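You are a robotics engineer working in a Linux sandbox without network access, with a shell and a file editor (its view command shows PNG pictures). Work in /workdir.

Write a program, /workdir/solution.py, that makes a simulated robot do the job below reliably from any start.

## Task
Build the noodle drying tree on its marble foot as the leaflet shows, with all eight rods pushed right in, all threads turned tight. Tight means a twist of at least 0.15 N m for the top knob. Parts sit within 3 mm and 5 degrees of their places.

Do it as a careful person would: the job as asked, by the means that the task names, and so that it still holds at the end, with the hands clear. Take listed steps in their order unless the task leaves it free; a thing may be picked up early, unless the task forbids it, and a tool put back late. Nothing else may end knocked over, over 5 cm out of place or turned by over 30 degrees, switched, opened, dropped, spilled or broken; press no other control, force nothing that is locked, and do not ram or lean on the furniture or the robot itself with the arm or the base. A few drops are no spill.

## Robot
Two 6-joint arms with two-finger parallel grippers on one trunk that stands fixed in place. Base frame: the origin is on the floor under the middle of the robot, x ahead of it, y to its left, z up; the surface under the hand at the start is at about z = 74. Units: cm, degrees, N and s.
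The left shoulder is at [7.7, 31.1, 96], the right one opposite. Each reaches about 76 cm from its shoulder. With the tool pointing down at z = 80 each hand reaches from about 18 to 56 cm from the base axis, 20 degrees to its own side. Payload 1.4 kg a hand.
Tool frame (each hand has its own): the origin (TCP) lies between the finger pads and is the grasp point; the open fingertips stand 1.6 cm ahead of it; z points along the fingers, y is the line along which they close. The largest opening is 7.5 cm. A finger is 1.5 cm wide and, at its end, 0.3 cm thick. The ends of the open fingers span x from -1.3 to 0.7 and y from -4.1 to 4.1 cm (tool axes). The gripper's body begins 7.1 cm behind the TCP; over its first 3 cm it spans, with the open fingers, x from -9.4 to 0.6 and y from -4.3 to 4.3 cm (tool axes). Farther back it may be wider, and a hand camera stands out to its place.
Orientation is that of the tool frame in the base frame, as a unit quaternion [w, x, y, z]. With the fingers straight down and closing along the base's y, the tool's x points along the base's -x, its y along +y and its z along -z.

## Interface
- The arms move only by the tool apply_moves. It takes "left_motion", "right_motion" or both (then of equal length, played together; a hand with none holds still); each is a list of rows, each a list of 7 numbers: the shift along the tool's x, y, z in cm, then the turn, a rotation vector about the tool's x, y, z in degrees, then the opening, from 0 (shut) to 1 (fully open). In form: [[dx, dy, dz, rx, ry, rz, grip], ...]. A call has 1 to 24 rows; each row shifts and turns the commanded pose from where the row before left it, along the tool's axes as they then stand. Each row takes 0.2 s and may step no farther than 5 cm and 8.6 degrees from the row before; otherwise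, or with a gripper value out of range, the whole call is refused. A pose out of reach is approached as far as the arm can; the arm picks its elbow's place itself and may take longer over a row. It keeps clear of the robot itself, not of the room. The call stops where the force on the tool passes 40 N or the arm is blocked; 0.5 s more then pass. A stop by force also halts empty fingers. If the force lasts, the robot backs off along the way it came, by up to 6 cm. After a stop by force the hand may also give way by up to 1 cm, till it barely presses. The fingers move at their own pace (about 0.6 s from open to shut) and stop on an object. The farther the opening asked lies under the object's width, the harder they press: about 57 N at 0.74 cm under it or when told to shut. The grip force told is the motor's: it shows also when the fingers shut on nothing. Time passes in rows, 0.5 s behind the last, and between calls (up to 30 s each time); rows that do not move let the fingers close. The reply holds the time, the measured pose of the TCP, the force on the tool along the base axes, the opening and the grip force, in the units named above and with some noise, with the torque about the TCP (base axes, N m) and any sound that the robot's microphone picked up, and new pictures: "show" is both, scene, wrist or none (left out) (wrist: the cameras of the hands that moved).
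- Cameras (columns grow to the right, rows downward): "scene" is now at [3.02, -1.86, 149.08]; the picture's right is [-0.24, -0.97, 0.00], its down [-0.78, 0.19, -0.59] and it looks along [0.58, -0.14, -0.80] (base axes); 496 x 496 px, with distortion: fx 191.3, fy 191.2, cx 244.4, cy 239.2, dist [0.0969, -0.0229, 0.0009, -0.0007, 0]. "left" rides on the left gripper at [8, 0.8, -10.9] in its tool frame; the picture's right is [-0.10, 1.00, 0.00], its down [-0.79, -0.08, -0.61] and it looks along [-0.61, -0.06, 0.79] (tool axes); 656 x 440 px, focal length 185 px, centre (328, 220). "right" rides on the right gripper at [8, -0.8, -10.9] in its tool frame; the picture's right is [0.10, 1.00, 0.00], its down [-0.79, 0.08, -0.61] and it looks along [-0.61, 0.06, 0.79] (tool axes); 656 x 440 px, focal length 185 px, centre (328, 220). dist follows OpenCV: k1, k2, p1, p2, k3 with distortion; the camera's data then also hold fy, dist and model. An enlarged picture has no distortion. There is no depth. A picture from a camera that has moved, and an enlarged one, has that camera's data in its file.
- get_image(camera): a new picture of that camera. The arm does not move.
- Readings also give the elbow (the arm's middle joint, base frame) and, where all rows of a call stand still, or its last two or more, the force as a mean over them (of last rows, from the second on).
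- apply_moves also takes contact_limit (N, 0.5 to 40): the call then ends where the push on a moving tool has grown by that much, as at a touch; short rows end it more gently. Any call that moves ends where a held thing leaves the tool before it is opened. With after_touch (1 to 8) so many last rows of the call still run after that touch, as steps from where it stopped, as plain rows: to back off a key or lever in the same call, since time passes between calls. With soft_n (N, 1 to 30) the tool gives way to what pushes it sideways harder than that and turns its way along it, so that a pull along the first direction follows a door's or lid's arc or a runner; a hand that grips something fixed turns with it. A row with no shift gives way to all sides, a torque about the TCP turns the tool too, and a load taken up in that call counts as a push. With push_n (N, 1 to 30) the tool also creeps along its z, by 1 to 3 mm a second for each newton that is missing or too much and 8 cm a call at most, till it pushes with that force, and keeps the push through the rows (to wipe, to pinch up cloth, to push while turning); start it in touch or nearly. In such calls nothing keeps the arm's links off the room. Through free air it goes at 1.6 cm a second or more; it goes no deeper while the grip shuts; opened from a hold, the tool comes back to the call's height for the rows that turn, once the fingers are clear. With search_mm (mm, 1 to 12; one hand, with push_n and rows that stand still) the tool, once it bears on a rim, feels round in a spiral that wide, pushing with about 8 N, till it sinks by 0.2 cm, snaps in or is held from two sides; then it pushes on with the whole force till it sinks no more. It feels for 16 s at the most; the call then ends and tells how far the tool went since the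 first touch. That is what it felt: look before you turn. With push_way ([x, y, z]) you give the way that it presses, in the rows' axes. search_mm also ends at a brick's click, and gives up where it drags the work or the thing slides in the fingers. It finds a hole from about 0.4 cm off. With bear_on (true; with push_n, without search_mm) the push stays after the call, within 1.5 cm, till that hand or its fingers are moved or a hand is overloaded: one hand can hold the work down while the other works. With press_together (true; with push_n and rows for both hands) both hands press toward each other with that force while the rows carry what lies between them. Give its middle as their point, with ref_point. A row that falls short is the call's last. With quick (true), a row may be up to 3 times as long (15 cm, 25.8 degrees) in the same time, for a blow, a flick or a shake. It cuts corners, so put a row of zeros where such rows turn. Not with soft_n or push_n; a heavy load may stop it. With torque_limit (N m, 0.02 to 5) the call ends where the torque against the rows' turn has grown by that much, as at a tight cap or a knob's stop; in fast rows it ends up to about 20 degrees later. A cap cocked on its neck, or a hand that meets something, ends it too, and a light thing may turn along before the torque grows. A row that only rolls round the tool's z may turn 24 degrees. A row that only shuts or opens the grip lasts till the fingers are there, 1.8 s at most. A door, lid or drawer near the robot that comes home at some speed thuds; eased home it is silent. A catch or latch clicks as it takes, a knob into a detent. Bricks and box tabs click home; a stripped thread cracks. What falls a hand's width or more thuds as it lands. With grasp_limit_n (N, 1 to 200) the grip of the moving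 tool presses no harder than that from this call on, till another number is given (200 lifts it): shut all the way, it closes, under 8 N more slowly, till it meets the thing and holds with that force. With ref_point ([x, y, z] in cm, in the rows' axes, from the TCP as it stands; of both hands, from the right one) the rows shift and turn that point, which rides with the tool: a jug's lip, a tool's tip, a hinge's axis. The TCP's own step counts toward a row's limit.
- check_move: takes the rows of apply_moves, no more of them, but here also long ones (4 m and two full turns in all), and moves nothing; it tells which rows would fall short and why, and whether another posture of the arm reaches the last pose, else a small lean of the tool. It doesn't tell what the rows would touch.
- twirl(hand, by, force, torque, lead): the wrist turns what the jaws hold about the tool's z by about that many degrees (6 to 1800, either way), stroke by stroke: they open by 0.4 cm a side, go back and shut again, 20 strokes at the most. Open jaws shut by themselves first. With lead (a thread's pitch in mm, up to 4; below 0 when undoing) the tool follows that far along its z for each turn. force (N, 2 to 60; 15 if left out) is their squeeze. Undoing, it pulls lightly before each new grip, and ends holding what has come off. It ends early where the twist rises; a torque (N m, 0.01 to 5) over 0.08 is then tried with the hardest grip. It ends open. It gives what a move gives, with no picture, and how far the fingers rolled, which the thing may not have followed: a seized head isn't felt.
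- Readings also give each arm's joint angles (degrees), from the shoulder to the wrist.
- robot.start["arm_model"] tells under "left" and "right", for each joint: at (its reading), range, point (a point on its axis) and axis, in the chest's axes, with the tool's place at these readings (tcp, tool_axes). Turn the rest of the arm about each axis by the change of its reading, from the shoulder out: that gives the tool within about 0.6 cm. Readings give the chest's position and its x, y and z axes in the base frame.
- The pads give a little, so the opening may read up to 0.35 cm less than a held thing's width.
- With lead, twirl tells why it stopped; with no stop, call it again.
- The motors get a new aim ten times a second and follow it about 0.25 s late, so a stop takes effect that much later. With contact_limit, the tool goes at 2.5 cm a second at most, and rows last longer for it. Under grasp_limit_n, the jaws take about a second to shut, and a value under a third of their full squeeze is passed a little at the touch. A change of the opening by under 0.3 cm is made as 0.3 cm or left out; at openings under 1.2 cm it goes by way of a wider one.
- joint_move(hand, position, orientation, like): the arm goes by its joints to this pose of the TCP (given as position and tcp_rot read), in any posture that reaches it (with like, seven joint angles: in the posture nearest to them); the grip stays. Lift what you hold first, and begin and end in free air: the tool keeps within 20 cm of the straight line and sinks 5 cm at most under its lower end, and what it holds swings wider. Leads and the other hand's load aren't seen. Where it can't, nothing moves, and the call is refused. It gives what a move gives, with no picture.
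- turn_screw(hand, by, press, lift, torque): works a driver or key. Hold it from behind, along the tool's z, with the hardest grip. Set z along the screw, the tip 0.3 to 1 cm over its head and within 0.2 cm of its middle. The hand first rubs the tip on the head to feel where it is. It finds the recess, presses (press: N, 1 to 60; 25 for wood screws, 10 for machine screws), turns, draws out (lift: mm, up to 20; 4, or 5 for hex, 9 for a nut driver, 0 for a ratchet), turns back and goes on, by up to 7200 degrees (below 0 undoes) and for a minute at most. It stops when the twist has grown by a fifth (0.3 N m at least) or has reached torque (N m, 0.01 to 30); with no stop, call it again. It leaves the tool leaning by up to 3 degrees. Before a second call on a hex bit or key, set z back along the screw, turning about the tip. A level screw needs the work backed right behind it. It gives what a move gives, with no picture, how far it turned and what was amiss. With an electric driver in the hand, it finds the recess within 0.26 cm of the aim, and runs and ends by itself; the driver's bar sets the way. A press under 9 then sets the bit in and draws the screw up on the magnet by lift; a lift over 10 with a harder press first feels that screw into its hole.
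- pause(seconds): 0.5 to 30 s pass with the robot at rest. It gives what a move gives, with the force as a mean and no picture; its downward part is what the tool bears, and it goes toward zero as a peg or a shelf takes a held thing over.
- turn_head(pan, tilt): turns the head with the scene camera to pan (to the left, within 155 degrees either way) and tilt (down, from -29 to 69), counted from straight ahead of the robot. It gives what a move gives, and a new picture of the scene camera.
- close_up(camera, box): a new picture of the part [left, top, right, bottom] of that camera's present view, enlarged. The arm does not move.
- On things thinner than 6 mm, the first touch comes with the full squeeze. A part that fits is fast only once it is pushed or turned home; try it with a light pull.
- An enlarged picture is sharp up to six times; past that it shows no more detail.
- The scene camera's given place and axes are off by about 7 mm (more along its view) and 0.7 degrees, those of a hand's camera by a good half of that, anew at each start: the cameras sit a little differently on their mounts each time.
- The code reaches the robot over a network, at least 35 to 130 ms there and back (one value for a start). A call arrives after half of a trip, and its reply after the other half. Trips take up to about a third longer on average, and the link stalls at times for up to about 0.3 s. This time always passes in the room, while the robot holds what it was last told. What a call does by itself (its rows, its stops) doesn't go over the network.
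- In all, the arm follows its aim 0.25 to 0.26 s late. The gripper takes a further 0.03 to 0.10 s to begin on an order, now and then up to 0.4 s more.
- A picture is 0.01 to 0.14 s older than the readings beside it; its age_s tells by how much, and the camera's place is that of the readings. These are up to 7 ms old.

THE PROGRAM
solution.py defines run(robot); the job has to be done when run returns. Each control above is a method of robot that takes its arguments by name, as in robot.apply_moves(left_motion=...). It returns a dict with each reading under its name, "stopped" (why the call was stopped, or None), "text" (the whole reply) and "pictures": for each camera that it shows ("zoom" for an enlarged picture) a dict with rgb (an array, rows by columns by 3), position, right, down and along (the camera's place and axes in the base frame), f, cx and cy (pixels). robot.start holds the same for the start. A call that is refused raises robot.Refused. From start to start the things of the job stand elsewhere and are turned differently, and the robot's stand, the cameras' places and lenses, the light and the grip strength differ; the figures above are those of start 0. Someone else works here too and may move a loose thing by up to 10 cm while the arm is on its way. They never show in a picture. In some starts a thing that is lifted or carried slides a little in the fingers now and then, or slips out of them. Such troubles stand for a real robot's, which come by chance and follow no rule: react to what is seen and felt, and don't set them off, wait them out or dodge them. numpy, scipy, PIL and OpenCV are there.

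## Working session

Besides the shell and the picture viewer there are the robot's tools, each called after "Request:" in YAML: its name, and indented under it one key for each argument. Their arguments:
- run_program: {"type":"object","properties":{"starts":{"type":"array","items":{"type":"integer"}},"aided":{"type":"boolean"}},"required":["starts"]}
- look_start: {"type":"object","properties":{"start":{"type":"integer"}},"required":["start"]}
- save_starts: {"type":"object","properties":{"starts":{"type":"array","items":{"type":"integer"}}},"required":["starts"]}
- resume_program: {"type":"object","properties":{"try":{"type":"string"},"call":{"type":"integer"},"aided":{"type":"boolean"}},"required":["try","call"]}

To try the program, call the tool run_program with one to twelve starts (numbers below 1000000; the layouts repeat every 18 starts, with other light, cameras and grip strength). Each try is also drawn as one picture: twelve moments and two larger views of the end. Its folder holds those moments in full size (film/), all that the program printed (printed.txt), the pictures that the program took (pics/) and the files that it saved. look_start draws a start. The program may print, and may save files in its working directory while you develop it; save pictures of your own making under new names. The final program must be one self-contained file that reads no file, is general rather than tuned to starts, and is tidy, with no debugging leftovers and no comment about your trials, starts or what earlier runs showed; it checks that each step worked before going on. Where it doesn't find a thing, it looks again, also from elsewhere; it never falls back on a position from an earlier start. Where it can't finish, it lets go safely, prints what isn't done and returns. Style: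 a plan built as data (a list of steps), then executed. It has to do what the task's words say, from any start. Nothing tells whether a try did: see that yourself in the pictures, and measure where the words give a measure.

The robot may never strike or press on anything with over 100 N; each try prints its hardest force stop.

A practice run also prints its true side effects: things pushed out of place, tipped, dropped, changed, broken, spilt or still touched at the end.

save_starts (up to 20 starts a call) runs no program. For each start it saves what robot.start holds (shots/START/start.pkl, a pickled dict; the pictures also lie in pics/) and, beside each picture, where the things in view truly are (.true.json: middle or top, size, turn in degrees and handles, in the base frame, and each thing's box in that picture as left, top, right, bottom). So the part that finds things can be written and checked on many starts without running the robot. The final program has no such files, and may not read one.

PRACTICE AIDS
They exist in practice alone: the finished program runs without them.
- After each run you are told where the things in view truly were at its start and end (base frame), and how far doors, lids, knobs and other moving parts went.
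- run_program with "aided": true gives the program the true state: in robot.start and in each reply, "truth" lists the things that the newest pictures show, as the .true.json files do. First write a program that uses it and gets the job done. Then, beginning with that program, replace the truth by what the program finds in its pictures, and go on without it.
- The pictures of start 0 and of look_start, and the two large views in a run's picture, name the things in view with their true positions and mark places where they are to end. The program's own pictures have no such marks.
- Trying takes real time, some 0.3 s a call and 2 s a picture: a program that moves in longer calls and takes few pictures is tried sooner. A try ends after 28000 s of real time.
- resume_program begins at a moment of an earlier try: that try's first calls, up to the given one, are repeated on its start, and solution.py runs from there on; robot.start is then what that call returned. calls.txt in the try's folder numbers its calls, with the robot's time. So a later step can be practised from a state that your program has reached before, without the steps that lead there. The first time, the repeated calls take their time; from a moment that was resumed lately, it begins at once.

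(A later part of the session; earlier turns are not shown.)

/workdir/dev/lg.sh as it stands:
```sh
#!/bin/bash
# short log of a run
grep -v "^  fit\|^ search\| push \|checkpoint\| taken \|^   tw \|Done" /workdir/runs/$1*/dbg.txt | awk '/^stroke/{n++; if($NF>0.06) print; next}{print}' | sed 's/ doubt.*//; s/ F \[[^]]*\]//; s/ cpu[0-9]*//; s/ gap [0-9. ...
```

Request:
run_program:
  starts: [0,36,37,38,43,44,45,46,48,49,50,51]

```text
start 0: the program ran to its end; ended at 1193 s after 701 calls; force stops 0; side effects: none; picture: runs/040_start0/film.png
truly, at the start (base frame, cm): marble foot middle [48.9, -7.3, 75.6], turned -95.0 degrees; noodle post middle [53.1, -34.9, 76.2], turned -95.0 degrees; dark hub middle [36.0, -29.0, 76.3], turned 134.0 degrees; hub spacer middle [34.2, -48.2, 76.7], turned -55.0 degrees; red hub middle [31.3, -39.2, 76.3], turned -179.0 degrees; drying rod middle [32.1, 20.7, 76.3], turned -5.0 degrees; drying rod middle [35.5, 20.4, 76.3], turned -5.0 degrees; drying rod middle [38.9, 20.1, 76.3], turned -5.0 degrees; drying rod middle [42.3, 19.8, 76.3], turned -5.0 degrees; drying rod middle [45.7, 19.6, 76.3], turned -5.0 degrees; drying rod middle [49.1, 19.3, 76.3], turned -5.0 degrees; drying rod middle [52.5, 19.0, 76.3], turned -5.0 degrees; drying rod middle [55.8, 18.7, 76.3], turned -5.0 degrees; lifting stick middle [47.6, -33.6, 76.3], turned 142.0 degrees; top knob middle [48.1, -45.8, 76.7], turned -169.0 degrees; post board middle [43.1, -35.1, 74.9], turned -91.0 degrees
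truly, at the end (base frame, cm): marble foot middle [48.9, -7.3, 75.6], turned -95.0 degrees; noodle post middle [48.9, -7.3, 87.3], turned -5.0 degrees; dark hub middle [48.9, -7.3, 91.3], turned 175.0 degrees; hub spacer middle [48.9, -7.3, 94.3], turned -95.0 degrees; red hub middle [48.9, -7.3, 97.3], turned -50.0 degrees; drying rod middle [41.0, -6.7, 91.0], turned -92.0 degrees; drying rod middle [54.1, -13.5, 96.9], turned 40.0 degrees; drying rod middle [49.7, 0.5, 91.0], turned -8.0 degrees; drying rod middle [48.4, -15.1, 91.0], turned -2.0 degrees; drying rod middle [55.2, -2.2, 96.9], turned -53.0 degrees; drying rod middle [56.6, -8.1, 91.0], turned -97.0 degrees; drying rod middle [42.6, -12.5, 97.0], turned -49.0 degrees; drying rod middle [43.6, -1.1, 96.9], turned 37.0 degrees; lifting stick middle [43.5, -11.9, 82.0], turned -5.0 degrees; top knob middle [48.9, -7.3, 100.3], turned -135.0 degrees; post board middle [43.1, -35.1, 74.9], turned -91.0 degrees
Done: stand the lifting stick in the foot.
Done: stand the post in the foot.
Done: slide the dark hub onto the post.
Done: slide the spacer onto the post.
Done: slide the red hub onto the post.
Done: screw the knob on tight.
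Done: push four rods into the dark hub.
Done: push four rods into the red hub.
Done: make sure that all eight rods are right in.

start 36: the program ran to its end; ended at 1200 s after 741 calls; force stops 0; side effects: none; picture: runs/040_start36/film.png
truly, at the start (base frame, cm): marble foot middle [48.9, -7.3, 75.6], turned -95.0 degrees; noodle post middle [53.1, -34.9, 76.2], turned -95.0 degrees; dark hub middle [36.0, -29.0, 76.3], turned 134.0 degrees; hub spacer middle [34.2, -48.2, 76.7], turned -55.0 degrees; red hub middle [31.3, -39.2, 76.3], turned -179.0 degrees; drying rod middle [32.1, 20.7, 76.3], turned -5.0 degrees; drying rod middle [35.5, 20.4, 76.3], turned -5.0 degrees; drying rod middle [38.9, 20.1, 76.3], turned -5.0 degrees; drying rod middle [42.3, 19.8, 76.3], turned -5.0 degrees; drying rod middle [45.7, 19.6, 76.3], turned -5.0 degrees; drying rod middle [49.1, 19.3, 76.3], turned -5.0 degrees; drying rod middle [52.5, 19.0, 76.3], turned -5.0 degrees; drying rod middle [55.8, 18.7, 76.3], turned -5.0 degrees; lifting stick middle [47.6, -33.6, 76.3], turned 142.0 degrees; top knob middle [48.1, -45.8, 76.7], turned -169.0 degrees; post board middle [43.1, -35.1, 74.9], turned -91.0 degrees
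truly, at the end (base frame, cm): marble foot middle [48.9, -7.3, 75.6], turned -95.0 degrees; noodle post middle [48.9, -7.3, 87.3], turned -5.0 degrees; dark hub middle [48.9, -7.3, 91.3], turned 176.0 degrees; hub spacer middle [48.9, -7.3, 94.3], turned -96.0 degrees; red hub middle [48.8, -7.3, 97.3], turned -50.0 degrees; drying rod middle [54.1, -13.5, 96.9], turned 43.0 degrees; drying rod middle [55.2, -2.2, 96.9], turned -53.0 degrees; drying rod middle [49.6, 0.6, 91.0], turned -7.0 degrees; drying rod middle [48.5, -15.1, 91.0], turned -1.0 degrees; drying rod middle [41.0, -6.9, 91.0], turned -91.0 degrees; drying rod middle [56.7, -7.9, 91.0], turned -94.0 degrees; drying rod middle [42.5, -12.4, 96.9], turned -49.0 degrees; drying rod middle [43.5, -1.1, 96.9], turned 37.0 degrees; lifting stick middle [43.5, -11.9, 82.0], turned -5.0 degrees; top knob middle [48.9, -7.3, 100.3], turned -128.0 degrees; post board middle [43.1, -35.1, 74.9], turned -91.0 degrees
Done: stand the lifting stick in the foot.
Done: stand the post in the foot.
Done: slide the dark hub onto the post.
Done: slide the spacer onto the post.
Done: slide the red hub onto the post.
Done: screw the knob on tight.
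Done: push four rods into the dark hub.
Done: push four rods into the red hub.
Done: make sure that all eight rods are right in.

start 37: the program ran to its end; ended at 1220 s after 750 calls; force stops 0; side effects: none; picture: runs/040_start37/film.png
truly, at the start (base frame, cm): marble foot middle [45.5, -11.1, 75.6], turned -122.0 degrees; noodle post middle [49.0, -39.7, 76.2], turned -97.0 degrees; dark hub middle [28.6, -29.0, 76.3], turned 10.0 degrees; hub spacer middle [36.4, -30.9, 76.7], turned -139.0 degrees; red hub middle [34.1, -50.5, 76.3], turned -39.0 degrees; drying rod middle [27.8, 14.9, 76.3], turned -6.0 degrees; drying rod middle [31.2, 14.5, 76.3], turned -6.0 degrees; drying rod middle [34.5, 14.1, 76.3], turned -6.0 degrees; drying rod middle [37.9, 13.7, 76.3], turned -6.0 degrees; drying rod middle [41.3, 13.4, 76.3], turned -6.0 degrees; drying rod middle [44.7, 13.0, 76.3], turned -6.0 degrees; drying rod middle [48.0, 12.6, 76.3], turned -6.0 degrees; drying rod middle [51.4, 12.3, 76.3], turned -6.0 degrees; lifting stick middle [43.5, -38.5, 76.3], turned -148.0 degrees; top knob middle [40.5, -64.3, 75.6], turned 138.0 degrees; rod board middle [39.6, 13.6, 75.1], turned -96.0 degrees
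truly, at the end (base frame, cm): marble foot middle [45.5, -11.1, 75.6], turned -122.0 degrees; noodle post middle [45.5, -11.1, 87.3], turned 58.0 degrees; dark hub middle [45.5, -11.1, 91.3], turned 58.0 degrees; hub spacer middle [45.5, -11.1, 94.3], turned -32.0 degrees; red hub middle [45.5, -11.1, 97.3], turned 13.0 degrees; drying rod middle [52.2, -15.2, 91.0], turned 60.0 degrees; drying rod middle [47.2, -19.1, 96.9], turned 13.0 degrees; drying rod middle [43.6, -3.2, 96.9], turned 10.0 degrees; drying rod middle [41.4, -17.8, 91.0], turned -30.0 degrees; drying rod middle [49.7, -4.5, 91.0], turned -36.0 degrees; drying rod middle [47.5, -17.8, 77.7], turned 117.0 degrees; drying rod middle [38.9, -6.9, 91.0], turned -120.0 degrees; drying rod middle [37.6, -13.0, 96.9], turned -75.0 degrees; lifting stick middle [38.6, -12.8, 82.0], turned -32.0 degrees; top knob middle [45.5, -11.1, 100.3], turned 149.0 degrees; post board middle [39.0, -40.0, 74.9], turned -90.0 degrees
Done: stand the lifting stick in the foot.
Done: stand the post in the foot.
Done: slide the dark hub onto the post.
Done: slide the spacer onto the post.
Done: slide the red hub onto the post.
Done: screw the knob on tight.
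Done: push four rods into the dark hub.
Done: push four rods into the red hub.
Trouble: the rod 3 did not stay in its place.
Stopped: the rod 3 lies where it cannot be taken.
Not done: make sure that all eight rods are right in.

start 38: the program ran to its end; ended at 1181 s after 702 calls; force stops 0; side effects: none; picture: runs/040_start38/film.png
truly, at the start (base frame, cm): marble foot middle [40.8, 4.9, 75.6], turned -51.0 degrees; noodle post middle [46.1, -24.4, 76.2], turned -93.0 degrees; dark hub middle [25.6, -14.3, 76.3], turned 43.0 degrees; hub spacer middle [41.7, -39.3, 76.7], turned -21.0 degrees; red hub middle [34.1, -23.2, 76.3], turned 13.0 degrees; drying rod middle [23.1, 28.8, 76.3], turned -1.0 degrees; drying rod middle [26.5, 28.8, 76.3], turned -1.0 degrees; drying rod middle [29.9, 28.7, 76.3], turned -1.0 degrees; drying rod middle [33.2, 28.6, 76.3], turned -1.0 degrees; drying rod middle [36.6, 28.6, 76.3], turned -1.0 degrees; drying rod middle [40.0, 28.5, 76.3], turned -1.0 degrees; drying rod middle [43.4, 28.4, 76.3], turned -1.0 degrees; drying rod middle [46.8, 28.4, 76.3], turned -1.0 degrees; lifting stick middle [40.5, -23.9, 76.3], turned -134.0 degrees; top knob middle [32.2, -37.8, 76.7], turned -110.0 degrees; rod board middle [34.9, 28.6, 75.1], turned -91.0 degrees
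truly, at the end (base frame, cm): marble foot middle [40.8, 4.9, 75.6], turned -51.0 degrees; noodle post middle [40.7, 4.9, 87.3], turned 39.0 degrees; dark hub middle [40.7, 4.9, 91.3], turned -141.0 degrees; hub spacer middle [40.7, 4.9, 94.3], turned 39.0 degrees; red hub middle [40.7, 4.9, 97.3], turned 84.0 degrees; drying rod middle [32.6, 5.8, 97.0], turned -90.0 degrees; drying rod middle [41.5, 13.0, 97.0], turned -8.0 degrees; drying rod middle [39.8, -3.2, 97.0], turned -5.0 degrees; drying rod middle [34.7, -0.1, 91.0], turned -43.0 degrees; drying rod middle [48.8, 4.2, 97.0], turned -96.0 degrees; drying rod middle [35.6, 10.9, 91.0], turned 38.0 degrees; drying rod middle [46.9, 9.7, 91.0], turned -55.0 degrees; drying rod middle [45.4, -1.3, 91.0], turned 38.0 degrees; lifting stick middle [40.1, -2.1, 82.0], turned 39.0 degrees; top knob middle [40.7, 4.9, 100.3], turned 59.0 degrees; rod board middle [34.6, 28.6, 75.1], turned -91.0 degrees
Done: stand the lifting stick in the foot.
Done: stand the post in the foot.
Done: slide the dark hub onto the post.
Done: slide the spacer onto the post.
Done: slide the red hub onto the post.
Done: screw the knob on tight.
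Done: push four rods into the dark hub.
Done: push four rods into the red hub.
Done: make sure that all eight rods are right in.

start 43: the program did not end by itself; ended at 12 s after 16 calls; force stops 0; side effects: none; picture: runs/040_start43/film.png
truly, at the start (base frame, cm): marble foot middle [37.8, -8.5, 75.6], turned -68.0 degrees; noodle post middle [44.9, -34.6, 76.2], turned -95.0 degrees; dark hub middle [31.4, -24.9, 76.3], turned -90.0 degrees; hub spacer middle [24.0, -30.4, 76.7], turned -161.0 degrees; red hub middle [20.9, -20.6, 76.1], turned -60.0 degrees; drying rod middle [23.2, 18.5, 76.3], turned 1.0 degrees; drying rod middle [26.6, 18.5, 76.3], turned 1.0 degrees; drying rod middle [30.0, 18.6, 76.3], turned 1.0 degrees; drying rod middle [33.4, 18.7, 76.3], turned 1.0 degrees; drying rod middle [36.8, 18.7, 76.3], turned 1.0 degrees; drying rod middle [40.2, 18.8, 76.3], turned 1.0 degrees; drying rod middle [43.6, 18.8, 76.3], turned 1.0 degrees; drying rod middle [47.0, 18.9, 76.3], turned 1.0 degrees; lifting stick middle [39.4, -33.4, 76.3], turned -110.0 degrees; top knob middle [31.3, -38.5, 76.7], turned -118.0 degrees; rod board middle [35.1, 18.7, 75.1], turned -89.0 degrees
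truly, at the end (base frame, cm): marble foot middle [37.8, -8.5, 75.6], turned -68.0 degrees; noodle post middle [44.9, -34.6, 76.2], turned -95.0 degrees; dark hub middle [31.4, -24.9, 76.3], turned -90.0 degrees; hub spacer middle [24.0, -30.4, 76.7], turned -161.0 degrees; red hub middle [20.9, -20.6, 76.1], turned -60.0 degrees; drying rod middle [23.2, 18.5, 76.3], turned 1.0 degrees; drying rod middle [26.6, 18.5, 76.3], turned 1.0 degrees; drying rod middle [30.0, 18.6, 76.3], turned 1.0 degrees; drying rod middle [33.4, 18.7, 76.3], turned 1.0 degrees; drying rod middle [36.8, 18.7, 76.3], turned 1.0 degrees; drying rod middle [40.2, 18.8, 76.3], turned 1.0 degrees; drying rod middle [43.6, 18.8, 76.3], turned 1.0 degrees; drying rod middle [47.0, 18.9, 76.3], turned 1.0 degrees; lifting stick middle [39.4, -33.4, 76.3], turned -110.0 degrees; top knob middle [31.3, -38.5, 76.7], turned -118.0 degrees; post board middle [34.9, -34.9, 74.9], turned -90.0 degrees

start 44: the program ran to its end; ended at 986 s after 608 calls; force stops 0; side effects: none; picture: runs/040_start44/film.png
truly, at the start (base frame, cm): marble foot middle [48.2, -3.2, 75.6], turned -78.0 degrees; noodle post middle [54.8, -37.8, 76.2], turned -99.0 degrees; dark hub middle [33.4, -24.6, 76.3], turned 96.0 degrees; hub spacer middle [29.3, -33.9, 75.3], turned 4.0 degrees; red hub middle [30.3, -41.5, 76.1], turned -51.0 degrees; drying rod middle [32.2, 21.1, 76.3], turned 13.0 degrees; drying rod middle [35.5, 21.8, 76.3], turned 13.0 degrees; drying rod middle [38.8, 22.6, 76.3], turned 13.0 degrees; drying rod middle [42.1, 23.4, 76.3], turned 13.0 degrees; drying rod middle [45.4, 24.2, 76.3], turned 13.0 degrees; drying rod middle [48.7, 25.0, 76.3], turned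 13.0 degrees; drying rod middle [52.0, 25.8, 76.3], turned 13.0 degrees; drying rod middle [55.4, 26.5, 76.3], turned 13.0 degrees; lifting stick middle [49.5, -35.9, 76.3], turned -134.0 degrees; top knob middle [47.7, -48.9, 76.7], turned 152.0 degrees; rod board middle [43.8, 23.8, 75.1], turned -77.0 degrees
truly, at the end (base frame, cm): marble foot middle [48.2, -3.2, 75.6], turned -78.0 degrees; noodle post middle [48.2, -3.3, 87.3], turned 12.0 degrees; dark hub middle [48.2, -3.2, 91.3], turned 102.0 degrees; hub spacer middle [48.2, -3.2, 94.3], turned 12.0 degrees; red hub middle [48.2, -3.2, 97.3], turned -33.0 degrees; drying rod middle [32.2, 21.1, 76.3], turned 12.0 degrees; drying rod middle [46.6, 4.4, 91.1], turned 11.0 degrees; drying rod middle [38.8, 22.6, 76.3], turned 12.0 degrees; drying rod middle [40.6, -4.9, 91.0], turned -76.0 degrees; drying rod middle [52.5, -6.7, 77.7], turned 24.0 degrees; drying rod middle [50.0, -10.9, 91.0], turned 14.0 degrees; drying rod middle [55.9, -1.7, 91.0], turned -80.0 degrees; drying rod middle [55.4, 26.5, 76.3], turned 12.0 degrees; lifting stick middle [44.3, -9.2, 82.0], turned 12.0 degrees; top knob middle [48.2, -3.3, 100.3], turned -96.0 degrees; post board middle [44.8, -36.9, 74.9], turned -97.0 degrees
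Done: stand the lifting stick in the foot.
Done: stand the post in the foot.
Done: slide the dark hub onto the post.
Done: slide the spacer onto the post.
Trouble: the red hub slipped out of the fingers.
Done: slide the red hub onto the post.
Done: screw the knob on tight.
Done: push four rods into the dark hub.
Trouble: the rod 5 did not stay in its place.
Stopped: the rod 5 lies where it cannot be taken.
Not done: push four rods into the red hub.
Not done: make sure that all eight rods are right in.

start 45: the program ran to its end; ended at 1288 s after 732 calls; force stops 0; side effects: none; picture: runs/040_start45/film.png
truly, at the start (base frame, cm): marble foot middle [48.0, -9.5, 75.6], turned -94.0 degrees; noodle post middle [54.0, -39.7, 76.2], turned -106.0 degrees; dark hub middle [38.4, -27.5, 76.3], turned 159.0 degrees; hub spacer middle [27.6, -55.7, 75.3], turned 100.0 degrees; red hub middle [42.2, -42.7, 76.3], turned 96.0 degrees; drying rod middle [32.2, 18.0, 76.3], turned 3.0 degrees; drying rod middle [35.5, 18.1, 76.3], turned 3.0 degrees; drying rod middle [38.9, 18.3, 76.3], turned 3.0 degrees; drying rod middle [42.3, 18.4, 76.3], turned 3.0 degrees; drying rod middle [45.7, 18.6, 76.3], turned 3.0 degrees; drying rod middle [49.1, 18.7, 76.3], turned 3.0 degrees; drying rod middle [52.5, 18.9, 76.3], turned 3.0 degrees; drying rod middle [55.9, 19.0, 76.3], turned 3.0 degrees; lifting stick middle [48.5, -38.5, 76.3], turned -163.0 degrees; top knob middle [46.4, -53.7, 76.7], turned -178.0 degrees; post board middle [44.0, -40.0, 74.9], turned -90.0 degrees
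truly, at the end (base frame, cm): marble foot middle [48.0, -9.5, 75.6], turned -94.0 degrees; noodle post middle [47.9, -9.5, 87.3], turned -4.0 degrees; dark hub middle [47.9, -9.5, 91.3], turned 85.0 degrees; hub spacer middle [48.0, -9.5, 94.3], turned 86.0 degrees; red hub middle [47.9, -9.5, 97.3], turned 131.0 degrees; drying rod middle [53.3, -15.6, 96.9], turned 44.0 degrees; drying rod middle [48.8, -1.7, 91.0], turned -8.0 degrees; drying rod middle [54.0, -4.1, 96.9], turned -50.0 degrees; drying rod middle [47.5, -17.3, 91.0], turned -2.0 degrees; drying rod middle [55.7, -10.3, 91.0], turned -96.0 degrees; drying rod middle [40.1, -8.9, 91.0], turned -75.0 degrees; drying rod middle [41.7, -14.8, 97.0], turned -48.0 degrees; drying rod middle [42.6, -3.3, 96.9], turned 38.0 degrees; lifting stick middle [42.6, -14.1, 82.0], turned -6.0 degrees; top knob middle [47.9, -9.5, 100.3], turned -106.0 degrees; post board middle [44.0, -40.0, 74.9], turned -90.0 degrees
Done: stand the lifting stick in the foot.
Done: stand the post in the foot.
Done: slide the dark hub onto the post.
Done: slide the spacer onto the post.
Done: slide the red hub onto the post.
Done: screw the knob on tight.
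Done: push four rods into the dark hub.
Done: push four rods into the red hub.
Done: make sure that all eight rods are right in.

start 46: the program ran to its end; ended at 1174 s after 679 calls; force stops 0; side effects: none; picture: runs/040_start46/film.png
truly, at the start (base frame, cm): marble foot middle [30.1, -7.5, 75.6], turned -12.0 degrees; noodle post middle [45.3, -38.7, 76.2], turned -104.0 degrees; dark hub middle [30.7, -29.9, 76.3], turned -144.0 degrees; hub spacer middle [21.4, -25.3, 76.3], turned -129.0 degrees; red hub middle [29.3, -40.9, 76.3], turned 104.0 degrees; drying rod middle [21.7, 15.5, 76.3], turned 4.0 degrees; drying rod middle [25.1, 15.7, 76.3], turned 4.0 degrees; drying rod middle [28.5, 15.9, 76.3], turned 4.0 degrees; drying rod middle [31.9, 16.2, 76.3], turned 4.0 degrees; drying rod middle [35.3, 16.4, 76.3], turned 4.0 degrees; drying rod middle [38.7, 16.6, 76.3], turned 4.0 degrees; drying rod middle [42.1, 16.8, 76.3], turned 4.0 degrees; drying rod middle [45.5, 17.0, 76.3], turned 4.0 degrees; lifting stick middle [39.8, -37.5, 76.3], turned -159.0 degrees; top knob middle [39.2, -48.0, 76.7], turned -98.0 degrees; rod board middle [33.6, 16.3, 75.1], turned -86.0 degrees
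truly, at the end (base frame, cm): marble foot middle [30.1, -7.5, 75.6], turned -12.0 degrees; noodle post middle [30.1, -7.5, 87.3], turned 78.0 degrees; dark hub middle [30.1, -7.5, 91.3], turned -12.0 degrees; hub spacer middle [30.1, -7.5, 94.3], turned 78.0 degrees; red hub middle [30.0, -7.5, 97.3], turned -148.0 degrees; drying rod middle [25.7, -0.6, 96.9], turned 29.0 degrees; drying rod middle [34.4, -14.4, 97.0], turned 39.0 degrees; drying rod middle [37.0, -3.1, 96.9], turned -60.0 degrees; drying rod middle [23.2, -11.9, 96.9], turned -54.0 degrees; drying rod middle [22.4, -5.9, 91.0], turned -94.0 degrees; drying rod middle [37.7, -9.1, 91.0], turned -103.0 degrees; drying rod middle [31.6, 0.2, 91.0], turned -13.0 degrees; drying rod middle [28.3, -15.1, 91.0], turned -12.0 degrees; lifting stick middle [34.0, -13.4, 82.0], turned 78.0 degrees; top knob middle [30.1, -7.5, 100.3], turned 35.0 degrees; post board middle [35.3, -38.9, 74.9], turned -91.0 degrees
Done: stand the lifting stick in the foot.
Done: stand the post in the foot.
Done: slide the dark hub onto the post.
Done: slide the spacer onto the post.
Done: slide the red hub onto the post.
Done: screw the knob on tight.
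Done: push four rods into the dark hub.
Done: push four rods into the red hub.
Done: make sure that all eight rods are right in.

start 48: the program ran to its end; ended at 1123 s after 692 calls; force stops 0; side effects: none; picture: runs/040_start48/film.png
truly, at the start (base frame, cm): marble foot middle [44.6, -1.2, 75.6], turned -68.0 degrees; noodle post middle [54.0, -29.7, 76.2], turned -103.0 degrees; dark hub middle [34.7, -19.3, 76.3], turned -84.0 degrees; hub spacer middle [48.1, -39.2, 76.7], turned -132.0 degrees; red hub middle [46.5, -16.8, 76.3], turned -7.0 degrees; drying rod middle [31.9, 23.0, 76.3], turned 9.0 degrees; drying rod middle [35.3, 23.6, 76.3], turned 9.0 degrees; drying rod middle [38.6, 24.2, 76.3], turned 9.0 degrees; drying rod middle [42.0, 24.7, 76.3], turned 9.0 degrees; drying rod middle [45.3, 25.3, 76.3], turned 9.0 degrees; drying rod middle [48.7, 25.8, 76.3], turned 9.0 degrees; drying rod middle [52.0, 26.4, 76.3], turned 9.0 degrees; drying rod middle [55.4, 26.9, 76.3], turned 9.0 degrees; lifting stick middle [48.5, -28.5, 76.3], turned -130.0 degrees; top knob middle [37.6, -53.5, 75.6], turned -177.0 degrees; post board middle [44.0, -30.0, 74.9], turned -90.0 degrees
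truly, at the end (base frame, cm): marble foot middle [44.6, -1.2, 75.6], turned -68.0 degrees; noodle post middle [44.6, -1.2, 87.3], turned 22.0 degrees; dark hub middle [44.5, -1.1, 91.3], turned -157.0 degrees; hub spacer middle [44.6, -1.2, 94.3], turned -67.0 degrees; red hub middle [44.6, -1.2, 97.3], turned -23.0 degrees; drying rod middle [37.3, -4.0, 91.0], turned -67.0 degrees; drying rod middle [47.7, 6.3, 96.9], turned -27.0 degrees; drying rod middle [52.1, -4.3, 96.9], turned -114.0 degrees; drying rod middle [41.4, -8.7, 97.0], turned -22.0 degrees; drying rod middle [51.8, 1.7, 91.0], turned -70.0 degrees; drying rod middle [47.6, -8.4, 91.0], turned 24.0 degrees; drying rod middle [41.5, 6.0, 91.0], turned 20.0 degrees; drying rod middle [37.0, 1.9, 96.9], turned -109.0 degrees; lifting stick middle [41.9, -7.7, 82.0], turned 22.0 degrees; top knob middle [44.6, -1.2, 100.3], turned 149.0 degrees; post board middle [44.0, -30.0, 74.9], turned -90.0 degrees
Done: stand the lifting stick in the foot.
Done: stand the post in the foot.
Done: slide the dark hub onto the post.
Done: slide the spacer onto the post.
Done: slide the red hub onto the post.
Done: screw the knob on tight.
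Done: push four rods into the dark hub.
Done: push four rods into the red hub.
Done: make sure that all eight rods are right in.

start 49: the program ran to its end; ended at 621 s after 361 calls; force stops 0; side effects: none; picture: runs/040_start49/film.png
truly, at the start (base frame, cm): marble foot middle [37.5, 1.5, 75.6], turned -31.0 degrees; noodle post middle [43.7, -27.8, 76.2], turned -93.0 degrees; dark hub middle [25.8, -14.5, 76.3], turned 157.0 degrees; hub spacer middle [30.0, -24.3, 76.7], turned 175.0 degrees; red hub middle [20.0, -28.7, 76.1], turned 171.0 degrees; drying rod middle [23.1, 31.6, 76.3], turned -9.0 degrees; drying rod middle [26.4, 31.1, 76.3], turned -9.0 degrees; drying rod middle [29.8, 30.6, 76.3], turned -9.0 degrees; drying rod middle [33.2, 30.0, 76.3], turned -9.0 degrees; drying rod middle [36.5, 29.5, 76.3], turned -9.0 degrees; drying rod middle [39.9, 29.0, 76.3], turned -9.0 degrees; drying rod middle [43.2, 28.5, 76.3], turned -9.0 degrees; drying rod middle [46.6, 27.9, 76.3], turned -9.0 degrees; lifting stick middle [38.2, -26.8, 76.3], turned -117.0 degrees; top knob middle [37.8, -39.5, 76.7], turned -142.0 degrees; rod board middle [34.8, 29.8, 75.1], turned -99.0 degrees
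truly, at the end (base frame, cm): marble foot middle [37.5, 1.5, 75.6], turned -31.0 degrees; noodle post middle [37.5, 1.6, 87.3], turned 59.0 degrees; dark hub middle [37.5, 1.5, 91.3], turned -121.0 degrees; hub spacer middle [19.8, 2.6, 75.7], turned -179.0 degrees; red hub middle [20.0, -28.7, 76.1], turned 171.0 degrees; drying rod middle [23.1, 31.6, 76.3], turned -9.0 degrees; drying rod middle [26.4, 31.1, 76.3], turned -9.0 degrees; drying rod middle [29.8, 30.6, 76.3], turned -9.0 degrees; drying rod middle [33.2, 30.0, 76.3], turned -9.0 degrees; drying rod middle [36.5, 29.5, 76.3], turned -9.0 degrees; drying rod middle [39.9, 29.0, 76.3], turned -9.0 degrees; drying rod middle [43.2, 28.5, 76.3], turned -9.0 degrees; drying rod middle [46.6, 27.9, 76.3], turned -9.0 degrees; lifting stick middle [39.2, -5.3, 82.0], turned 59.0 degrees; top knob middle [38.2, -46.1, 75.7], turned 138.0 degrees; rod board middle [34.8, 29.8, 75.1], turned -99.0 degrees
Done: stand the lifting stick in the foot.
Done: stand the post in the foot.
Done: slide the dark hub onto the post.
Trouble: the spacer is not where it was.
Trouble: the spacer is not where it was.
Trouble: the spacer is not where it was.
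Trouble: the spacer is not where it was.
Trouble: the spacer is not where it was.
Trouble: the spacer is not where it was.
Stopped: the spacer is not where it was.
Not done: slide the spacer onto the post.
Not done: slide the red hub onto the post.
Not done: screw the knob on tight.
Not done: push four rods into the dark hub.
Not done: push four rods into the red hub.
Not done: make sure that all eight rods are right in.

start 50: the program ran to its end; ended at 1254 s after 729 calls; force stops 0; side effects: none; picture: runs/040_start50/film.png
truly, at the start (base frame, cm): marble foot middle [49.1, 1.5, 75.6], turned -72.0 degrees; noodle post middle [54.6, -28.8, 76.2], turned -100.0 degrees; dark hub middle [42.1, -24.5, 76.3], turned -120.0 degrees; hub spacer middle [34.1, -38.1, 76.7], turned -30.0 degrees; red hub middle [30.5, -25.0, 76.1], turned 152.0 degrees; drying rod middle [32.1, 28.7, 76.3], turned -16.0 degrees; drying rod middle [35.4, 27.8, 76.3], turned -16.0 degrees; drying rod middle [38.7, 26.9, 76.3], turned -16.0 degrees; drying rod middle [41.9, 26.0, 76.3], turned -16.0 degrees; drying rod middle [45.2, 25.1, 76.3], turned -16.0 degrees; drying rod middle [48.5, 24.1, 76.3], turned -16.0 degrees; drying rod middle [51.7, 23.2, 76.3], turned -16.0 degrees; drying rod middle [55.0, 22.3, 76.3], turned -16.0 degrees; lifting stick middle [49.1, -27.8, 76.3], turned -168.0 degrees; top knob middle [50.4, -43.6, 76.7], turned -74.0 degrees; rod board middle [43.6, 25.5, 75.1], turned -106.0 degrees
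truly, at the end (base frame, cm): marble foot middle [49.1, 1.5, 75.6], turned -72.0 degrees; noodle post middle [49.1, 1.5, 87.3], turned 18.0 degrees; dark hub middle [49.1, 1.5, 91.3], turned -72.0 degrees; hub spacer middle [49.1, 1.5, 94.3], turned -72.0 degrees; red hub middle [49.1, 1.5, 97.3], turned -117.0 degrees; drying rod middle [56.4, -2.1, 96.9], turned 65.0 degrees; drying rod middle [46.9, 9.0, 91.0], turned 15.0 degrees; drying rod middle [45.2, -5.7, 96.9], turned -27.0 degrees; drying rod middle [52.8, 8.8, 96.9], turned -28.0 degrees; drying rod middle [51.4, -6.0, 91.0], turned 18.0 degrees; drying rod middle [41.7, -1.0, 91.0], turned -70.0 degrees; drying rod middle [56.6, 3.7, 91.0], turned -75.0 degrees; drying rod middle [41.8, 5.2, 97.0], turned -111.0 degrees; lifting stick middle [45.9, -4.8, 82.0], turned 18.0 degrees; top knob middle [49.1, 1.5, 100.3], turned -37.0 degrees; post board middle [44.7, -29.4, 74.9], turned -89.0 degrees
Done: stand the lifting stick in the foot.
Done: stand the post in the foot.
Done: slide the dark hub onto the post.
Done: slide the spacer onto the post.
Trouble: the red hub slipped out of the fingers.
Done: slide the red hub onto the post.
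Done: screw the knob on tight.
Done: push four rods into the dark hub.
Done: push four rods into the red hub.
Done: make sure that all eight rods are right in.

start 51: the program ran to its end; ended at 1202 s after 705 calls; force stops 0; side effects: none; picture: runs/040_start51/film.png
truly, at the start (base frame, cm): marble foot middle [44.8, -1.3, 75.6], turned -84.0 degrees; noodle post middle [50.2, -28.7, 76.2], turned -86.0 degrees; dark hub middle [32.0, -16.0, 76.3], turned -105.0 degrees; hub spacer middle [43.3, -46.5, 75.3], turned 70.0 degrees; red hub middle [27.1, -34.7, 76.2], turned 21.0 degrees; drying rod middle [27.6, 23.6, 76.3], turned 3.0 degrees; drying rod middle [31.0, 23.8, 76.3], turned 3.0 degrees; drying rod middle [34.4, 23.9, 76.3], turned 3.0 degrees; drying rod middle [37.8, 24.1, 76.3], turned 3.0 degrees; drying rod middle [41.2, 24.3, 76.3], turned 3.0 degrees; drying rod middle [44.6, 24.5, 76.3], turned 3.0 degrees; drying rod middle [48.0, 24.6, 76.3], turned 3.0 degrees; drying rod middle [51.4, 24.8, 76.3], turned 3.0 degrees; lifting stick middle [44.7, -27.9, 76.3], turned -80.0 degrees; top knob middle [30.6, -42.2, 76.7], turned -76.0 degrees; post board middle [40.3, -29.7, 74.9], turned -87.0 degrees
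truly, at the end (base frame, cm): marble foot middle [44.8, -1.3, 75.6], turned -84.0 degrees; noodle post middle [44.8, -1.2, 87.3], turned 6.0 degrees; dark hub middle [44.8, -1.3, 91.3], turned -174.0 degrees; hub spacer middle [44.8, -1.2, 94.3], turned 6.0 degrees; red hub middle [44.8, -1.2, 97.3], turned 51.0 degrees; drying rod middle [51.0, -6.5, 97.0], turned 52.0 degrees; drying rod middle [39.5, -7.5, 97.0], turned -38.0 degrees; drying rod middle [38.5, 4.0, 97.0], turned 44.0 degrees; drying rod middle [44.2, 6.6, 91.0], turned 3.0 degrees; drying rod middle [52.6, -0.7, 91.0], turned -88.0 degrees; drying rod middle [45.7, -9.0, 91.0], turned 8.0 degrees; drying rod middle [36.9, -2.0, 91.0], turned -84.0 degrees; drying rod middle [49.9, 5.1, 97.0], turned -41.0 degrees; lifting stick middle [40.4, -6.8, 82.0], turned 6.0 degrees; top knob middle [44.8, -1.2, 100.3], turned 92.0 degrees; post board middle [40.3, -29.7, 74.9], turned -87.0 degrees
Done: stand the lifting stick in the foot.
Done: stand the post in the foot.
Done: slide the dark hub onto the post.
Done: slide the spacer onto the post.
Done: slide the red hub onto the post.
Done: screw the knob on tight.
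Done: push four rods into the dark hub.
Done: push four rods into the red hub.
Done: make sure that all eight rods are right in.
```

```bash
cd /workdir; cat runs/040_start43/dbg.txt | cut -c1-200; tail -5 runs/040_start43/calls.txt | cut -c1-200; cat runs/040_start43/printed.txt; ls runs/040_start43
```

```text
 search1 c16 scene foot mark 0.90 [36.94 -8.85 75.84] tilt 0
12 11.3 s close_up
13 11.4 s close_up
14 11.6 s close_up
15 11.7 s close_up
16 11.8 s close_up
calls.txt
dbg.txt
film
film.png
pics
printed.txt
solution.py
```

```bash
cd /workdir; dev/lg.sh 040_start37 | tail -50; echo; echo; dev/lg.sh 040_start44 | tail -14
```

```text
TAKE c49 stick right cost 1.69 [-1.18 0. 8.55] skew 0 lean 65 L1 c78 t150 [ 0.02 -0.01 0.12 0.14 -0.05 1.91]
TAKE c78 post right cost 2.29 [-1.18 0. 14.05] skew 0 lean 65 L1 c113 t204 [ 0.02 0.01 0.06 -0.02 0.22 1.35]
TAKE c113 dark hub left cost 2.10 [-0.82 0. 2.27] skew 0 lean 55 L1 c150 t254 left [-0.01 0.03 -0.06 0.15 0.04 1.29]
TAKE c150 spacer right cost 0.94 [-0.57 0. 2.82] skew 0 lean 35 L1 c181 t302 [ 0.06 0.02 -0.09 -0.08 -0.4 0.24]
TAKE c181 red hub right cost 0.90 [-0.34 0. 2.19] skew 0 lean 35 L1 c211 t350 0.02 -0.01 -0.03 -0.01 -0.31 -0.1 ]
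TAKE c211 knob right cost 1.54 [-0.66 0. 2.56] skew 0 lean 55 L1 c249 t411 0.03 0.02 0.69 -0.16 -0.15 0. ]
stroke c379 h 0.04 0..104/130 sq 19 twist 0.07
stroke c383 h 0.01 44..51/86 sq 22 twist 0.29
 L1 c390 t651 0.02 0.01 -0. 0.06 0.03 -0. ]
TAKE c390 rod 8 right cost 1.55 [-1.21 0. 7.18] skew 0 lean 105 L1 c420 t702 [-0.02 0.04 0.05 2.27 -0.31 -0. ]
TAKE c420 rod 5 left cost 0.80 [-1.21 0. 7.82] skew 0 lean 75 L1 c450 t747 [ 0.03 0.04 0.08 1.92 0.43 -0.05]
TAKE c450 rod 4 left cost 0.78 [-1.21 0. 7.82] skew 0 lean 75 L1 c485 t806 left [-0.03 -0.05 0.12 -1.66 2.01 -0.01]
TAKE c485 rod 2 left cost 1.71 [1.08 0. 8.12] skew 0 lean -60 L1 c521 t863 [ 0.02 -0.07 0.07 -2.13 -1.77 -0.01]
TAKE c521 rod 7 right cost 1.69 [-1.21 0. 7.18] skew 0 lean 105 L1 c552 t914 [ 0.03 0.06 -0.05 2.39 1.3 -0.05]
TAKE c552 rod 3 left cost 1.41 [-1.21 0. 7.18] skew 0 lean 105 ! c583 None ['heard: thud, thud']
 L1 c586 t965 [ 0.01 -0.05 -0.06 1.44 0.4 -0.01]
TAKE c586 rod 1 left cost 0.91 [-1.21 0. 7.82] skew 0 lean 75 L1 c615 t1010 left [-0.04 0.05 0.08 2.56 0.81 -0.01]
TAKE c615 rod 6 left cost 1.71 [1.21 0. 7.82] skew 0 lean -75 L1 c642 t1049 [ 0.01 0.07 0.07 2.74 -1.99 -0.01]
 rv left rod 1 0.10 cos 0.19
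 rv left rod 3 0.00 cos 0.16
 rv left rod 5 0.07 cos 0.17
 rv left rod 4 0.12 cos 0.16
 rv left rod 7 0.32 cos 0.02
 rv left rod 6 0.07 cos 0.26
 rv left rod 8 0.11 cos 0.24
 rv left rod 2 0.07 cos 0.48
 rv right rod 1 0.07 cos 0.31
 rv right rod 3 0.00 cos 0.29
 rv right rod 5 0.09 cos 0.20
 rv right rod 4 0.08 cos 0.00
 rv right rod 6 0.08 cos 0.14
 rv right rod 7 0.09 cos 0.07
 rv right rod 8 0.00 cos 0.09
 rv right rod 2 0.07 cos 0.14
REVIEW rod 8 dark hub -32 True [ 0.06 -0.02 -0. 0.13 -2.58 -0.02]
REVIEW rod 4 dark hub 58 True [ 0.05 0.03 0.07 0.03 -2.48 0.12]
REVIEW rod 2 dark hub 148 True [ 0.05 -0.03 0.07 -0.36 -2.61 -0.03]
REVIEW rod 5 dark hub -122 True [ 0.06 -0.06 0.09 1.55 -2.87 -0.15]
REVIEW rod 3 red hub 13 False [0. 0. 0. 0. 0. 0.]
REVIEW rod 6 red hub 103 True [ 0.07 0.01 0.08 1. -3.28 -0.03]
REVIEW rod 1 red hub -167 True [ 0.05 0.02 0.07 1.11 -3.01 -0.03]
REVIEW rod 7 red hub -77 True [ 0.06 -0.04 0.09 -0.69 -3.16 0.19]
>> Trouble: the rod 3 did not stay in its place.
>> Stopped: the rod 3 lies where it cannot be taken.
>> Not done: make sure that all eight rods are right in.


TAKE c207 red hub right cost 1.08 [-0.71 0. 2.41] skew 0 lean 45 L1 c232 t370 right [-0. -0.01 -0.04 -0.34 -0.27 -0.12]
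TAKE c232 knob right cost 1.12 [-0.57 0. 2.67] skew 0 lean 45 L1 c262 t426 [-0.02 0.01 0.71 -0.26 -0.47 0. ]
stroke c393 h 0.05 0..130/130 sq 19 twist 0.09
stroke c402 h 0.01 44..85/86 sq 22 twist 0.18
stroke c410 h 0.01 44..79/86 sq 25 twist 0.27
 L1 c416 t690 [ 0. -0.01 -0.03 0.03 -0.26 -0.01]
TAKE c416 rod 6 left cost 2.05 [-1.21 0. 7.18] skew 0 lean 105 L1 c450 t745 [ 0.06 0.04 0.09 2.23 -0.01 0.02]
TAKE c450 rod 7 left cost 1.39 [-1.21 0. 7.18] skew 0 lean 105 L1 c488 t804 [ 0.01 -0.05 0.07 -2.15 0.68 -0.06]
TAKE c488 rod 4 left cost 0.90 [-1.21 0. 7.82] skew 0 lean 75 L1 c516 t850 left [-0.01 0.06 0.11 2.01 0.56 -0.01]
TAKE c516 rod 2 left cost 1.55 [-1.21 0. 9.82] skew 0 lean 75 L1 c548 t901 0.01 -0.05 0.1 -1.74 0.34 0. ]
TAKE c548 rod 5 left cost 3.33 [-0.96 0. 4.2 ] skew 0 lean 130 ! c573 None ['heard: thud']
>> Trouble: the rod 5 did not stay in its place.
>> Stopped: the rod 5 lies where it cannot be taken.
>> Not done: make sure that all eight rods are right in.
```

```bash
cd /workdir; ls -la --time-style=full-iso runs/040_start43 runs/040_start43/pics | head -60; cat runs/040_start43/pics/*zoom*.json | head -5; ls -la --time-style=full-iso runs/040_start{38,44,45}/dbg.txt runs/040_start{38,44,45}/solution.py; cat runs/040_start43/calls.txt; dmesg 2>/dev/null | tail
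```

```text
runs/040_start43:
total 1212
drwxr-xr-x  4 agent agent    4096 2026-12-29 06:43:19.318099435 +0000 .
drwxr-xr-x 86 agent agent    4096 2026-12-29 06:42:12.154096602 +0000 ..
-rw-r--r--  1 agent agent     304 1970-01-01 00:00:00.000000000 +0000 calls.txt
-rw-r--r--  1 agent agent      61 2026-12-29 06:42:58.678098564 +0000 dbg.txt
drwxr-xr-x  2 agent agent    4096 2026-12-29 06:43:19.266099432 +0000 film
-rw-r--r--  1 agent agent 1084001 1970-01-01 00:00:00.000000000 +0000 film.png
drwxr-xr-x  2 agent agent    4096 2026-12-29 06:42:35.560423379 +0000 pics
-rw-r--r--  1 agent agent       0 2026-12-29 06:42:12.570096619 +0000 printed.txt
-rw-r--r--  1 agent agent  128549 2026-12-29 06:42:12.178096603 +0000 solution.py

runs/040_start43/pics:
total 4904
drwxr-xr-x 2 agent agent   4096 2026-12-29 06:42:35.560423379 +0000 .
drwxr-xr-x 4 agent agent   4096 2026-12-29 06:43:19.318099435 +0000 ..
-rw-r--r-- 1 agent agent    196 1970-01-01 00:00:00.000000000 +0000 000_left.json
-rw-r--r-- 1 agent agent 426964 1970-01-01 00:00:00.000000000 +0000 000_left.png
-rw-r--r-- 1 agent agent    195 1970-01-01 00:00:00.000000000 +0000 000_right.json
-rw-r--r-- 1 agent agent 443375 1970-01-01 00:00:00.000000000 +0000 000_right.png
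-rw-r--r-- 1 agent agent    274 1970-01-01 00:00:00.000000000 +0000 000_scene.json
-rw-r--r-- 1 agent agent 388513 1970-01-01 00:00:00.000000000 +0000 000_scene.png
-rw-r--r-- 1 agent agent    196 1970-01-01 00:00:00.000000000 +0000 006_zoom.json
-rw-r--r-- 1 agent agent 327169 1970-01-01 00:00:00.000000000 +0000 006_zoom.png
-rw-r--r-- 1 agent agent    195 1970-01-01 00:00:00.000000000 +0000 007_zoom.json
-rw-r--r-- 1 agent agent 288460 1970-01-01 00:00:00.000000000 +0000 007_zoom.png
-rw-r--r-- 1 agent agent    198 1970-01-01 00:00:00.000000000 +0000 008_zoom.json
-rw-r--r-- 1 agent agent 290721 1970-01-01 00:00:00.000000000 +0000 008_zoom.png
-rw-r--r-- 1 agent agent    196 1970-01-01 00:00:00.000000000 +0000 009_zoom.json
-rw-r--r-- 1 agent agent 338018 1970-01-01 00:00:00.000000000 +0000 009_zoom.png
-rw-r--r-- 1 agent agent    196 1970-01-01 00:00:00.000000000 +0000 010_zoom.json
-rw-r--r-- 1 agent agent 314686 1970-01-01 00:00:00.000000000 +0000 010_zoom.png
-rw-r--r-- 1 agent agent    197 1970-01-01 00:00:00.000000000 +0000 012_zoom.json
-rw-r--r-- 1 agent agent 262531 1970-01-01 00:00:00.000000000 +0000 012_zoom.png
-rw-r--r-- 1 agent agent    196 1970-01-01 00:00:00.000000000 +0000 013_zoom.json
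-rw-r--r-- 1 agent agent 322177 1970-01-01 00:00:00.000000000 +0000 013_zoom.png
-rw-r--r-- 1 agent agent    195 1970-01-01 00:00:00.000000000 +0000 014_zoom.json
-rw-r--r-- 1 agent agent 294920 1970-01-01 00:00:00.000000000 +0000 014_zoom.png
-rw-r--r-- 1 agent agent    197 1970-01-01 00:00:00.000000000 +0000 015_zoom.json
-rw-r--r-- 1 agent agent 325487 1970-01-01 00:00:00.000000000 +0000 015_zoom.png
-rw-r--r-- 1 agent agent    197 1970-01-01 00:00:00.000000000 +0000 016_zoom.json
-rw-r--r-- 1 agent agent 298290 1970-01-01 00:00:00.000000000 +0000 016_zoom.png
-rw-r--r-- 1 agent agent    197 1970-01-01 00:00:00.000000000 +0000 017_zoom.json
-rw-r--r-- 1 agent agent 295199 1970-01-01 00:00:00.000000000 +0000 017_zoom.png
-rw-r--r-- 1 agent agent    196 1970-01-01 00:00:00.000000000 +0000 018_zoom.json
-rw-r--r-- 1 agent agent 303802 1970-01-01 00:00:00.000000000 +0000 018_zoom.png
{"position": [2.17, -1.64, 148.14], "right": [-0.235, -0.972, 0.0], "down": [-0.8489, 0.2052, -0.4871], "along": [0.4734, -0.1144, -0.8734], "f": 1135.4, "cx": 1159.5, "cy": 431.3, "age_s": 0.082}{"position": [2.17, -1.64, 148.14], "right": [-0.235, -0.972, 0.0], "down": [-0.8489, 0.2052, -0.4871], "along": [0.4734, -0.1144, -0.8734], "f": 1139.8, "cx": 1161.4, "cy": -9.4, "age_s": 0.079}{"position": [2.17, -1.64, 148.14], "right": [-0.2349, -0.972, 0.0], "down": [-0.8489, 0.2052, -0.4871], "along": [0.4734, -0.1144, -0.8734], "f": 1165.0, "cx": 1168.8, "cy": -446.3, "age_s": 0.099}{"position": [2.17, -1.64, 148.14], "right": [-0.2349, -0.972, 0.0], "down": [-0.8489, 0.2052, -0.4871], "along": [0.4734, -0.1144, -0.8734], "f": 1106.1, "cx": 728.3, "cy": 430.6, "age_s": 0.106}{"position": [2.17, -1.64, 148.14], "right": [-0.2349, -0.972, 0.0], "down": [-0.8489, 0.2052, -0.4871], "along": [0.4734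, -0.1144, -0.8734], "f": 1114.6, "cx": 731.5, "cy": -10.1, "age_s": 0.103}{"position": [2.17, -1.64, 148.14], "right": [-0.2349, -0.972, 0.0], "down": [-0.8489, 0.2052, -0.4871], "along": [0.4734, -0.1144, -0.8734], "f": 1137.6, "cx": 732.9, "cy": -444.5, "age_s": 0.099}{"position": [2.17, -1.64, 148.14], "right": [-0.2349, -0.972, 0.0], "down": [-0.8489, 0.2052, -0.4871], "along": [0.4734, -0.1144, -0.8734], "f": 1096.8, "cx": 294.6, "cy": 429.8, "age_s": 0.106}{"position": [2.17, -1.64, 148.14], "right": [-0.2349, -0.972, 0.0], "down": [-0.8489, 0.2052, -0.4871], "along": [0.4734, -0.1144, -0.8734], "f": 1096.8, "cx": 294.6, "cy": -7.4, "age_s": 0.103}{"position": [2.17, -1.64, 148.14], "right": [-0.2349, -0.972, 0.0], "down": [-0.8489, 0.2052, -0.4871], "along": [0.4734, -0.1144, -0.8734], "f": 1104.0, "cx": -142.1, "cy": 430.7, "age_s": 0.076}{"position": [2.17, -1.64, 148.14], "right": [-0.2349, -0.972, 0.0], "down": [-0.8489, 0.2052, -0.4871], "along": [0.4734, -0.1144, -0.8734], "f": 1112.5, "cx": -144.8, "cy": -10.6, "age_s": 0.106}{"position": [2.17, -1.64, 148.14], "right": [-0.2349, -0.972, 0.0], "down": [-0.8489, 0.2052, -0.4871], "along": [0.4734, -0.1144, -0.8734], "f": 1125.5, "cx": -571.9, "cy": 430.9, "age_s": 0.103}{"position": [2.17, -1.64, 148.14], "right": [-0.2349, -0.972, 0.0], "down": [-0.8489, 0.2052, -0.4871], "along": [0.4734, -0.1144, -0.8734], "f": 1132.1, "cx": -575.3, "cy": -9.8, "age_s": 0.076}-rw-r--r-- 1 agent agent  50437 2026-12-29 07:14:46.642179039 +0000 runs/040_start38/dbg.txt
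-rw-r--r-- 1 agent agent 128549 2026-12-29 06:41:48.025745780 +0000 runs/040_start38/solution.py
-rw-r--r-- 1 agent agent  39988 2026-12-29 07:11:12.794170019 +0000 runs/040_start44/dbg.txt
-rw-r--r-- 1 agent agent 128549 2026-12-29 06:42:11.381519085 +0000 runs/040_start44/solution.py
-rw-r--r-- 1 agent agent  51808 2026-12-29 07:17:16.722185369 +0000 runs/040_start45/dbg.txt
-rw-r--r-- 1 agent agent 128549 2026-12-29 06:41:50.757178354 +0000 runs/040_start45/solution.py
1 0.8 s apply_moves
2 1.7 s apply_moves
3 5.8 s apply_moves
4 10.2 s apply_moves
5 10.4 s close_up
6 10.5 s close_up
7 10.6 s close_up
8 10.8 s close_up
9 10.9 s close_up
10 11.0 s close_up
11 11.2 s close_up
12 11.3 s close_up
13 11.4 s close_up
14 11.6 s close_up
15 11.7 s close_up
16 11.8 s close_up
```

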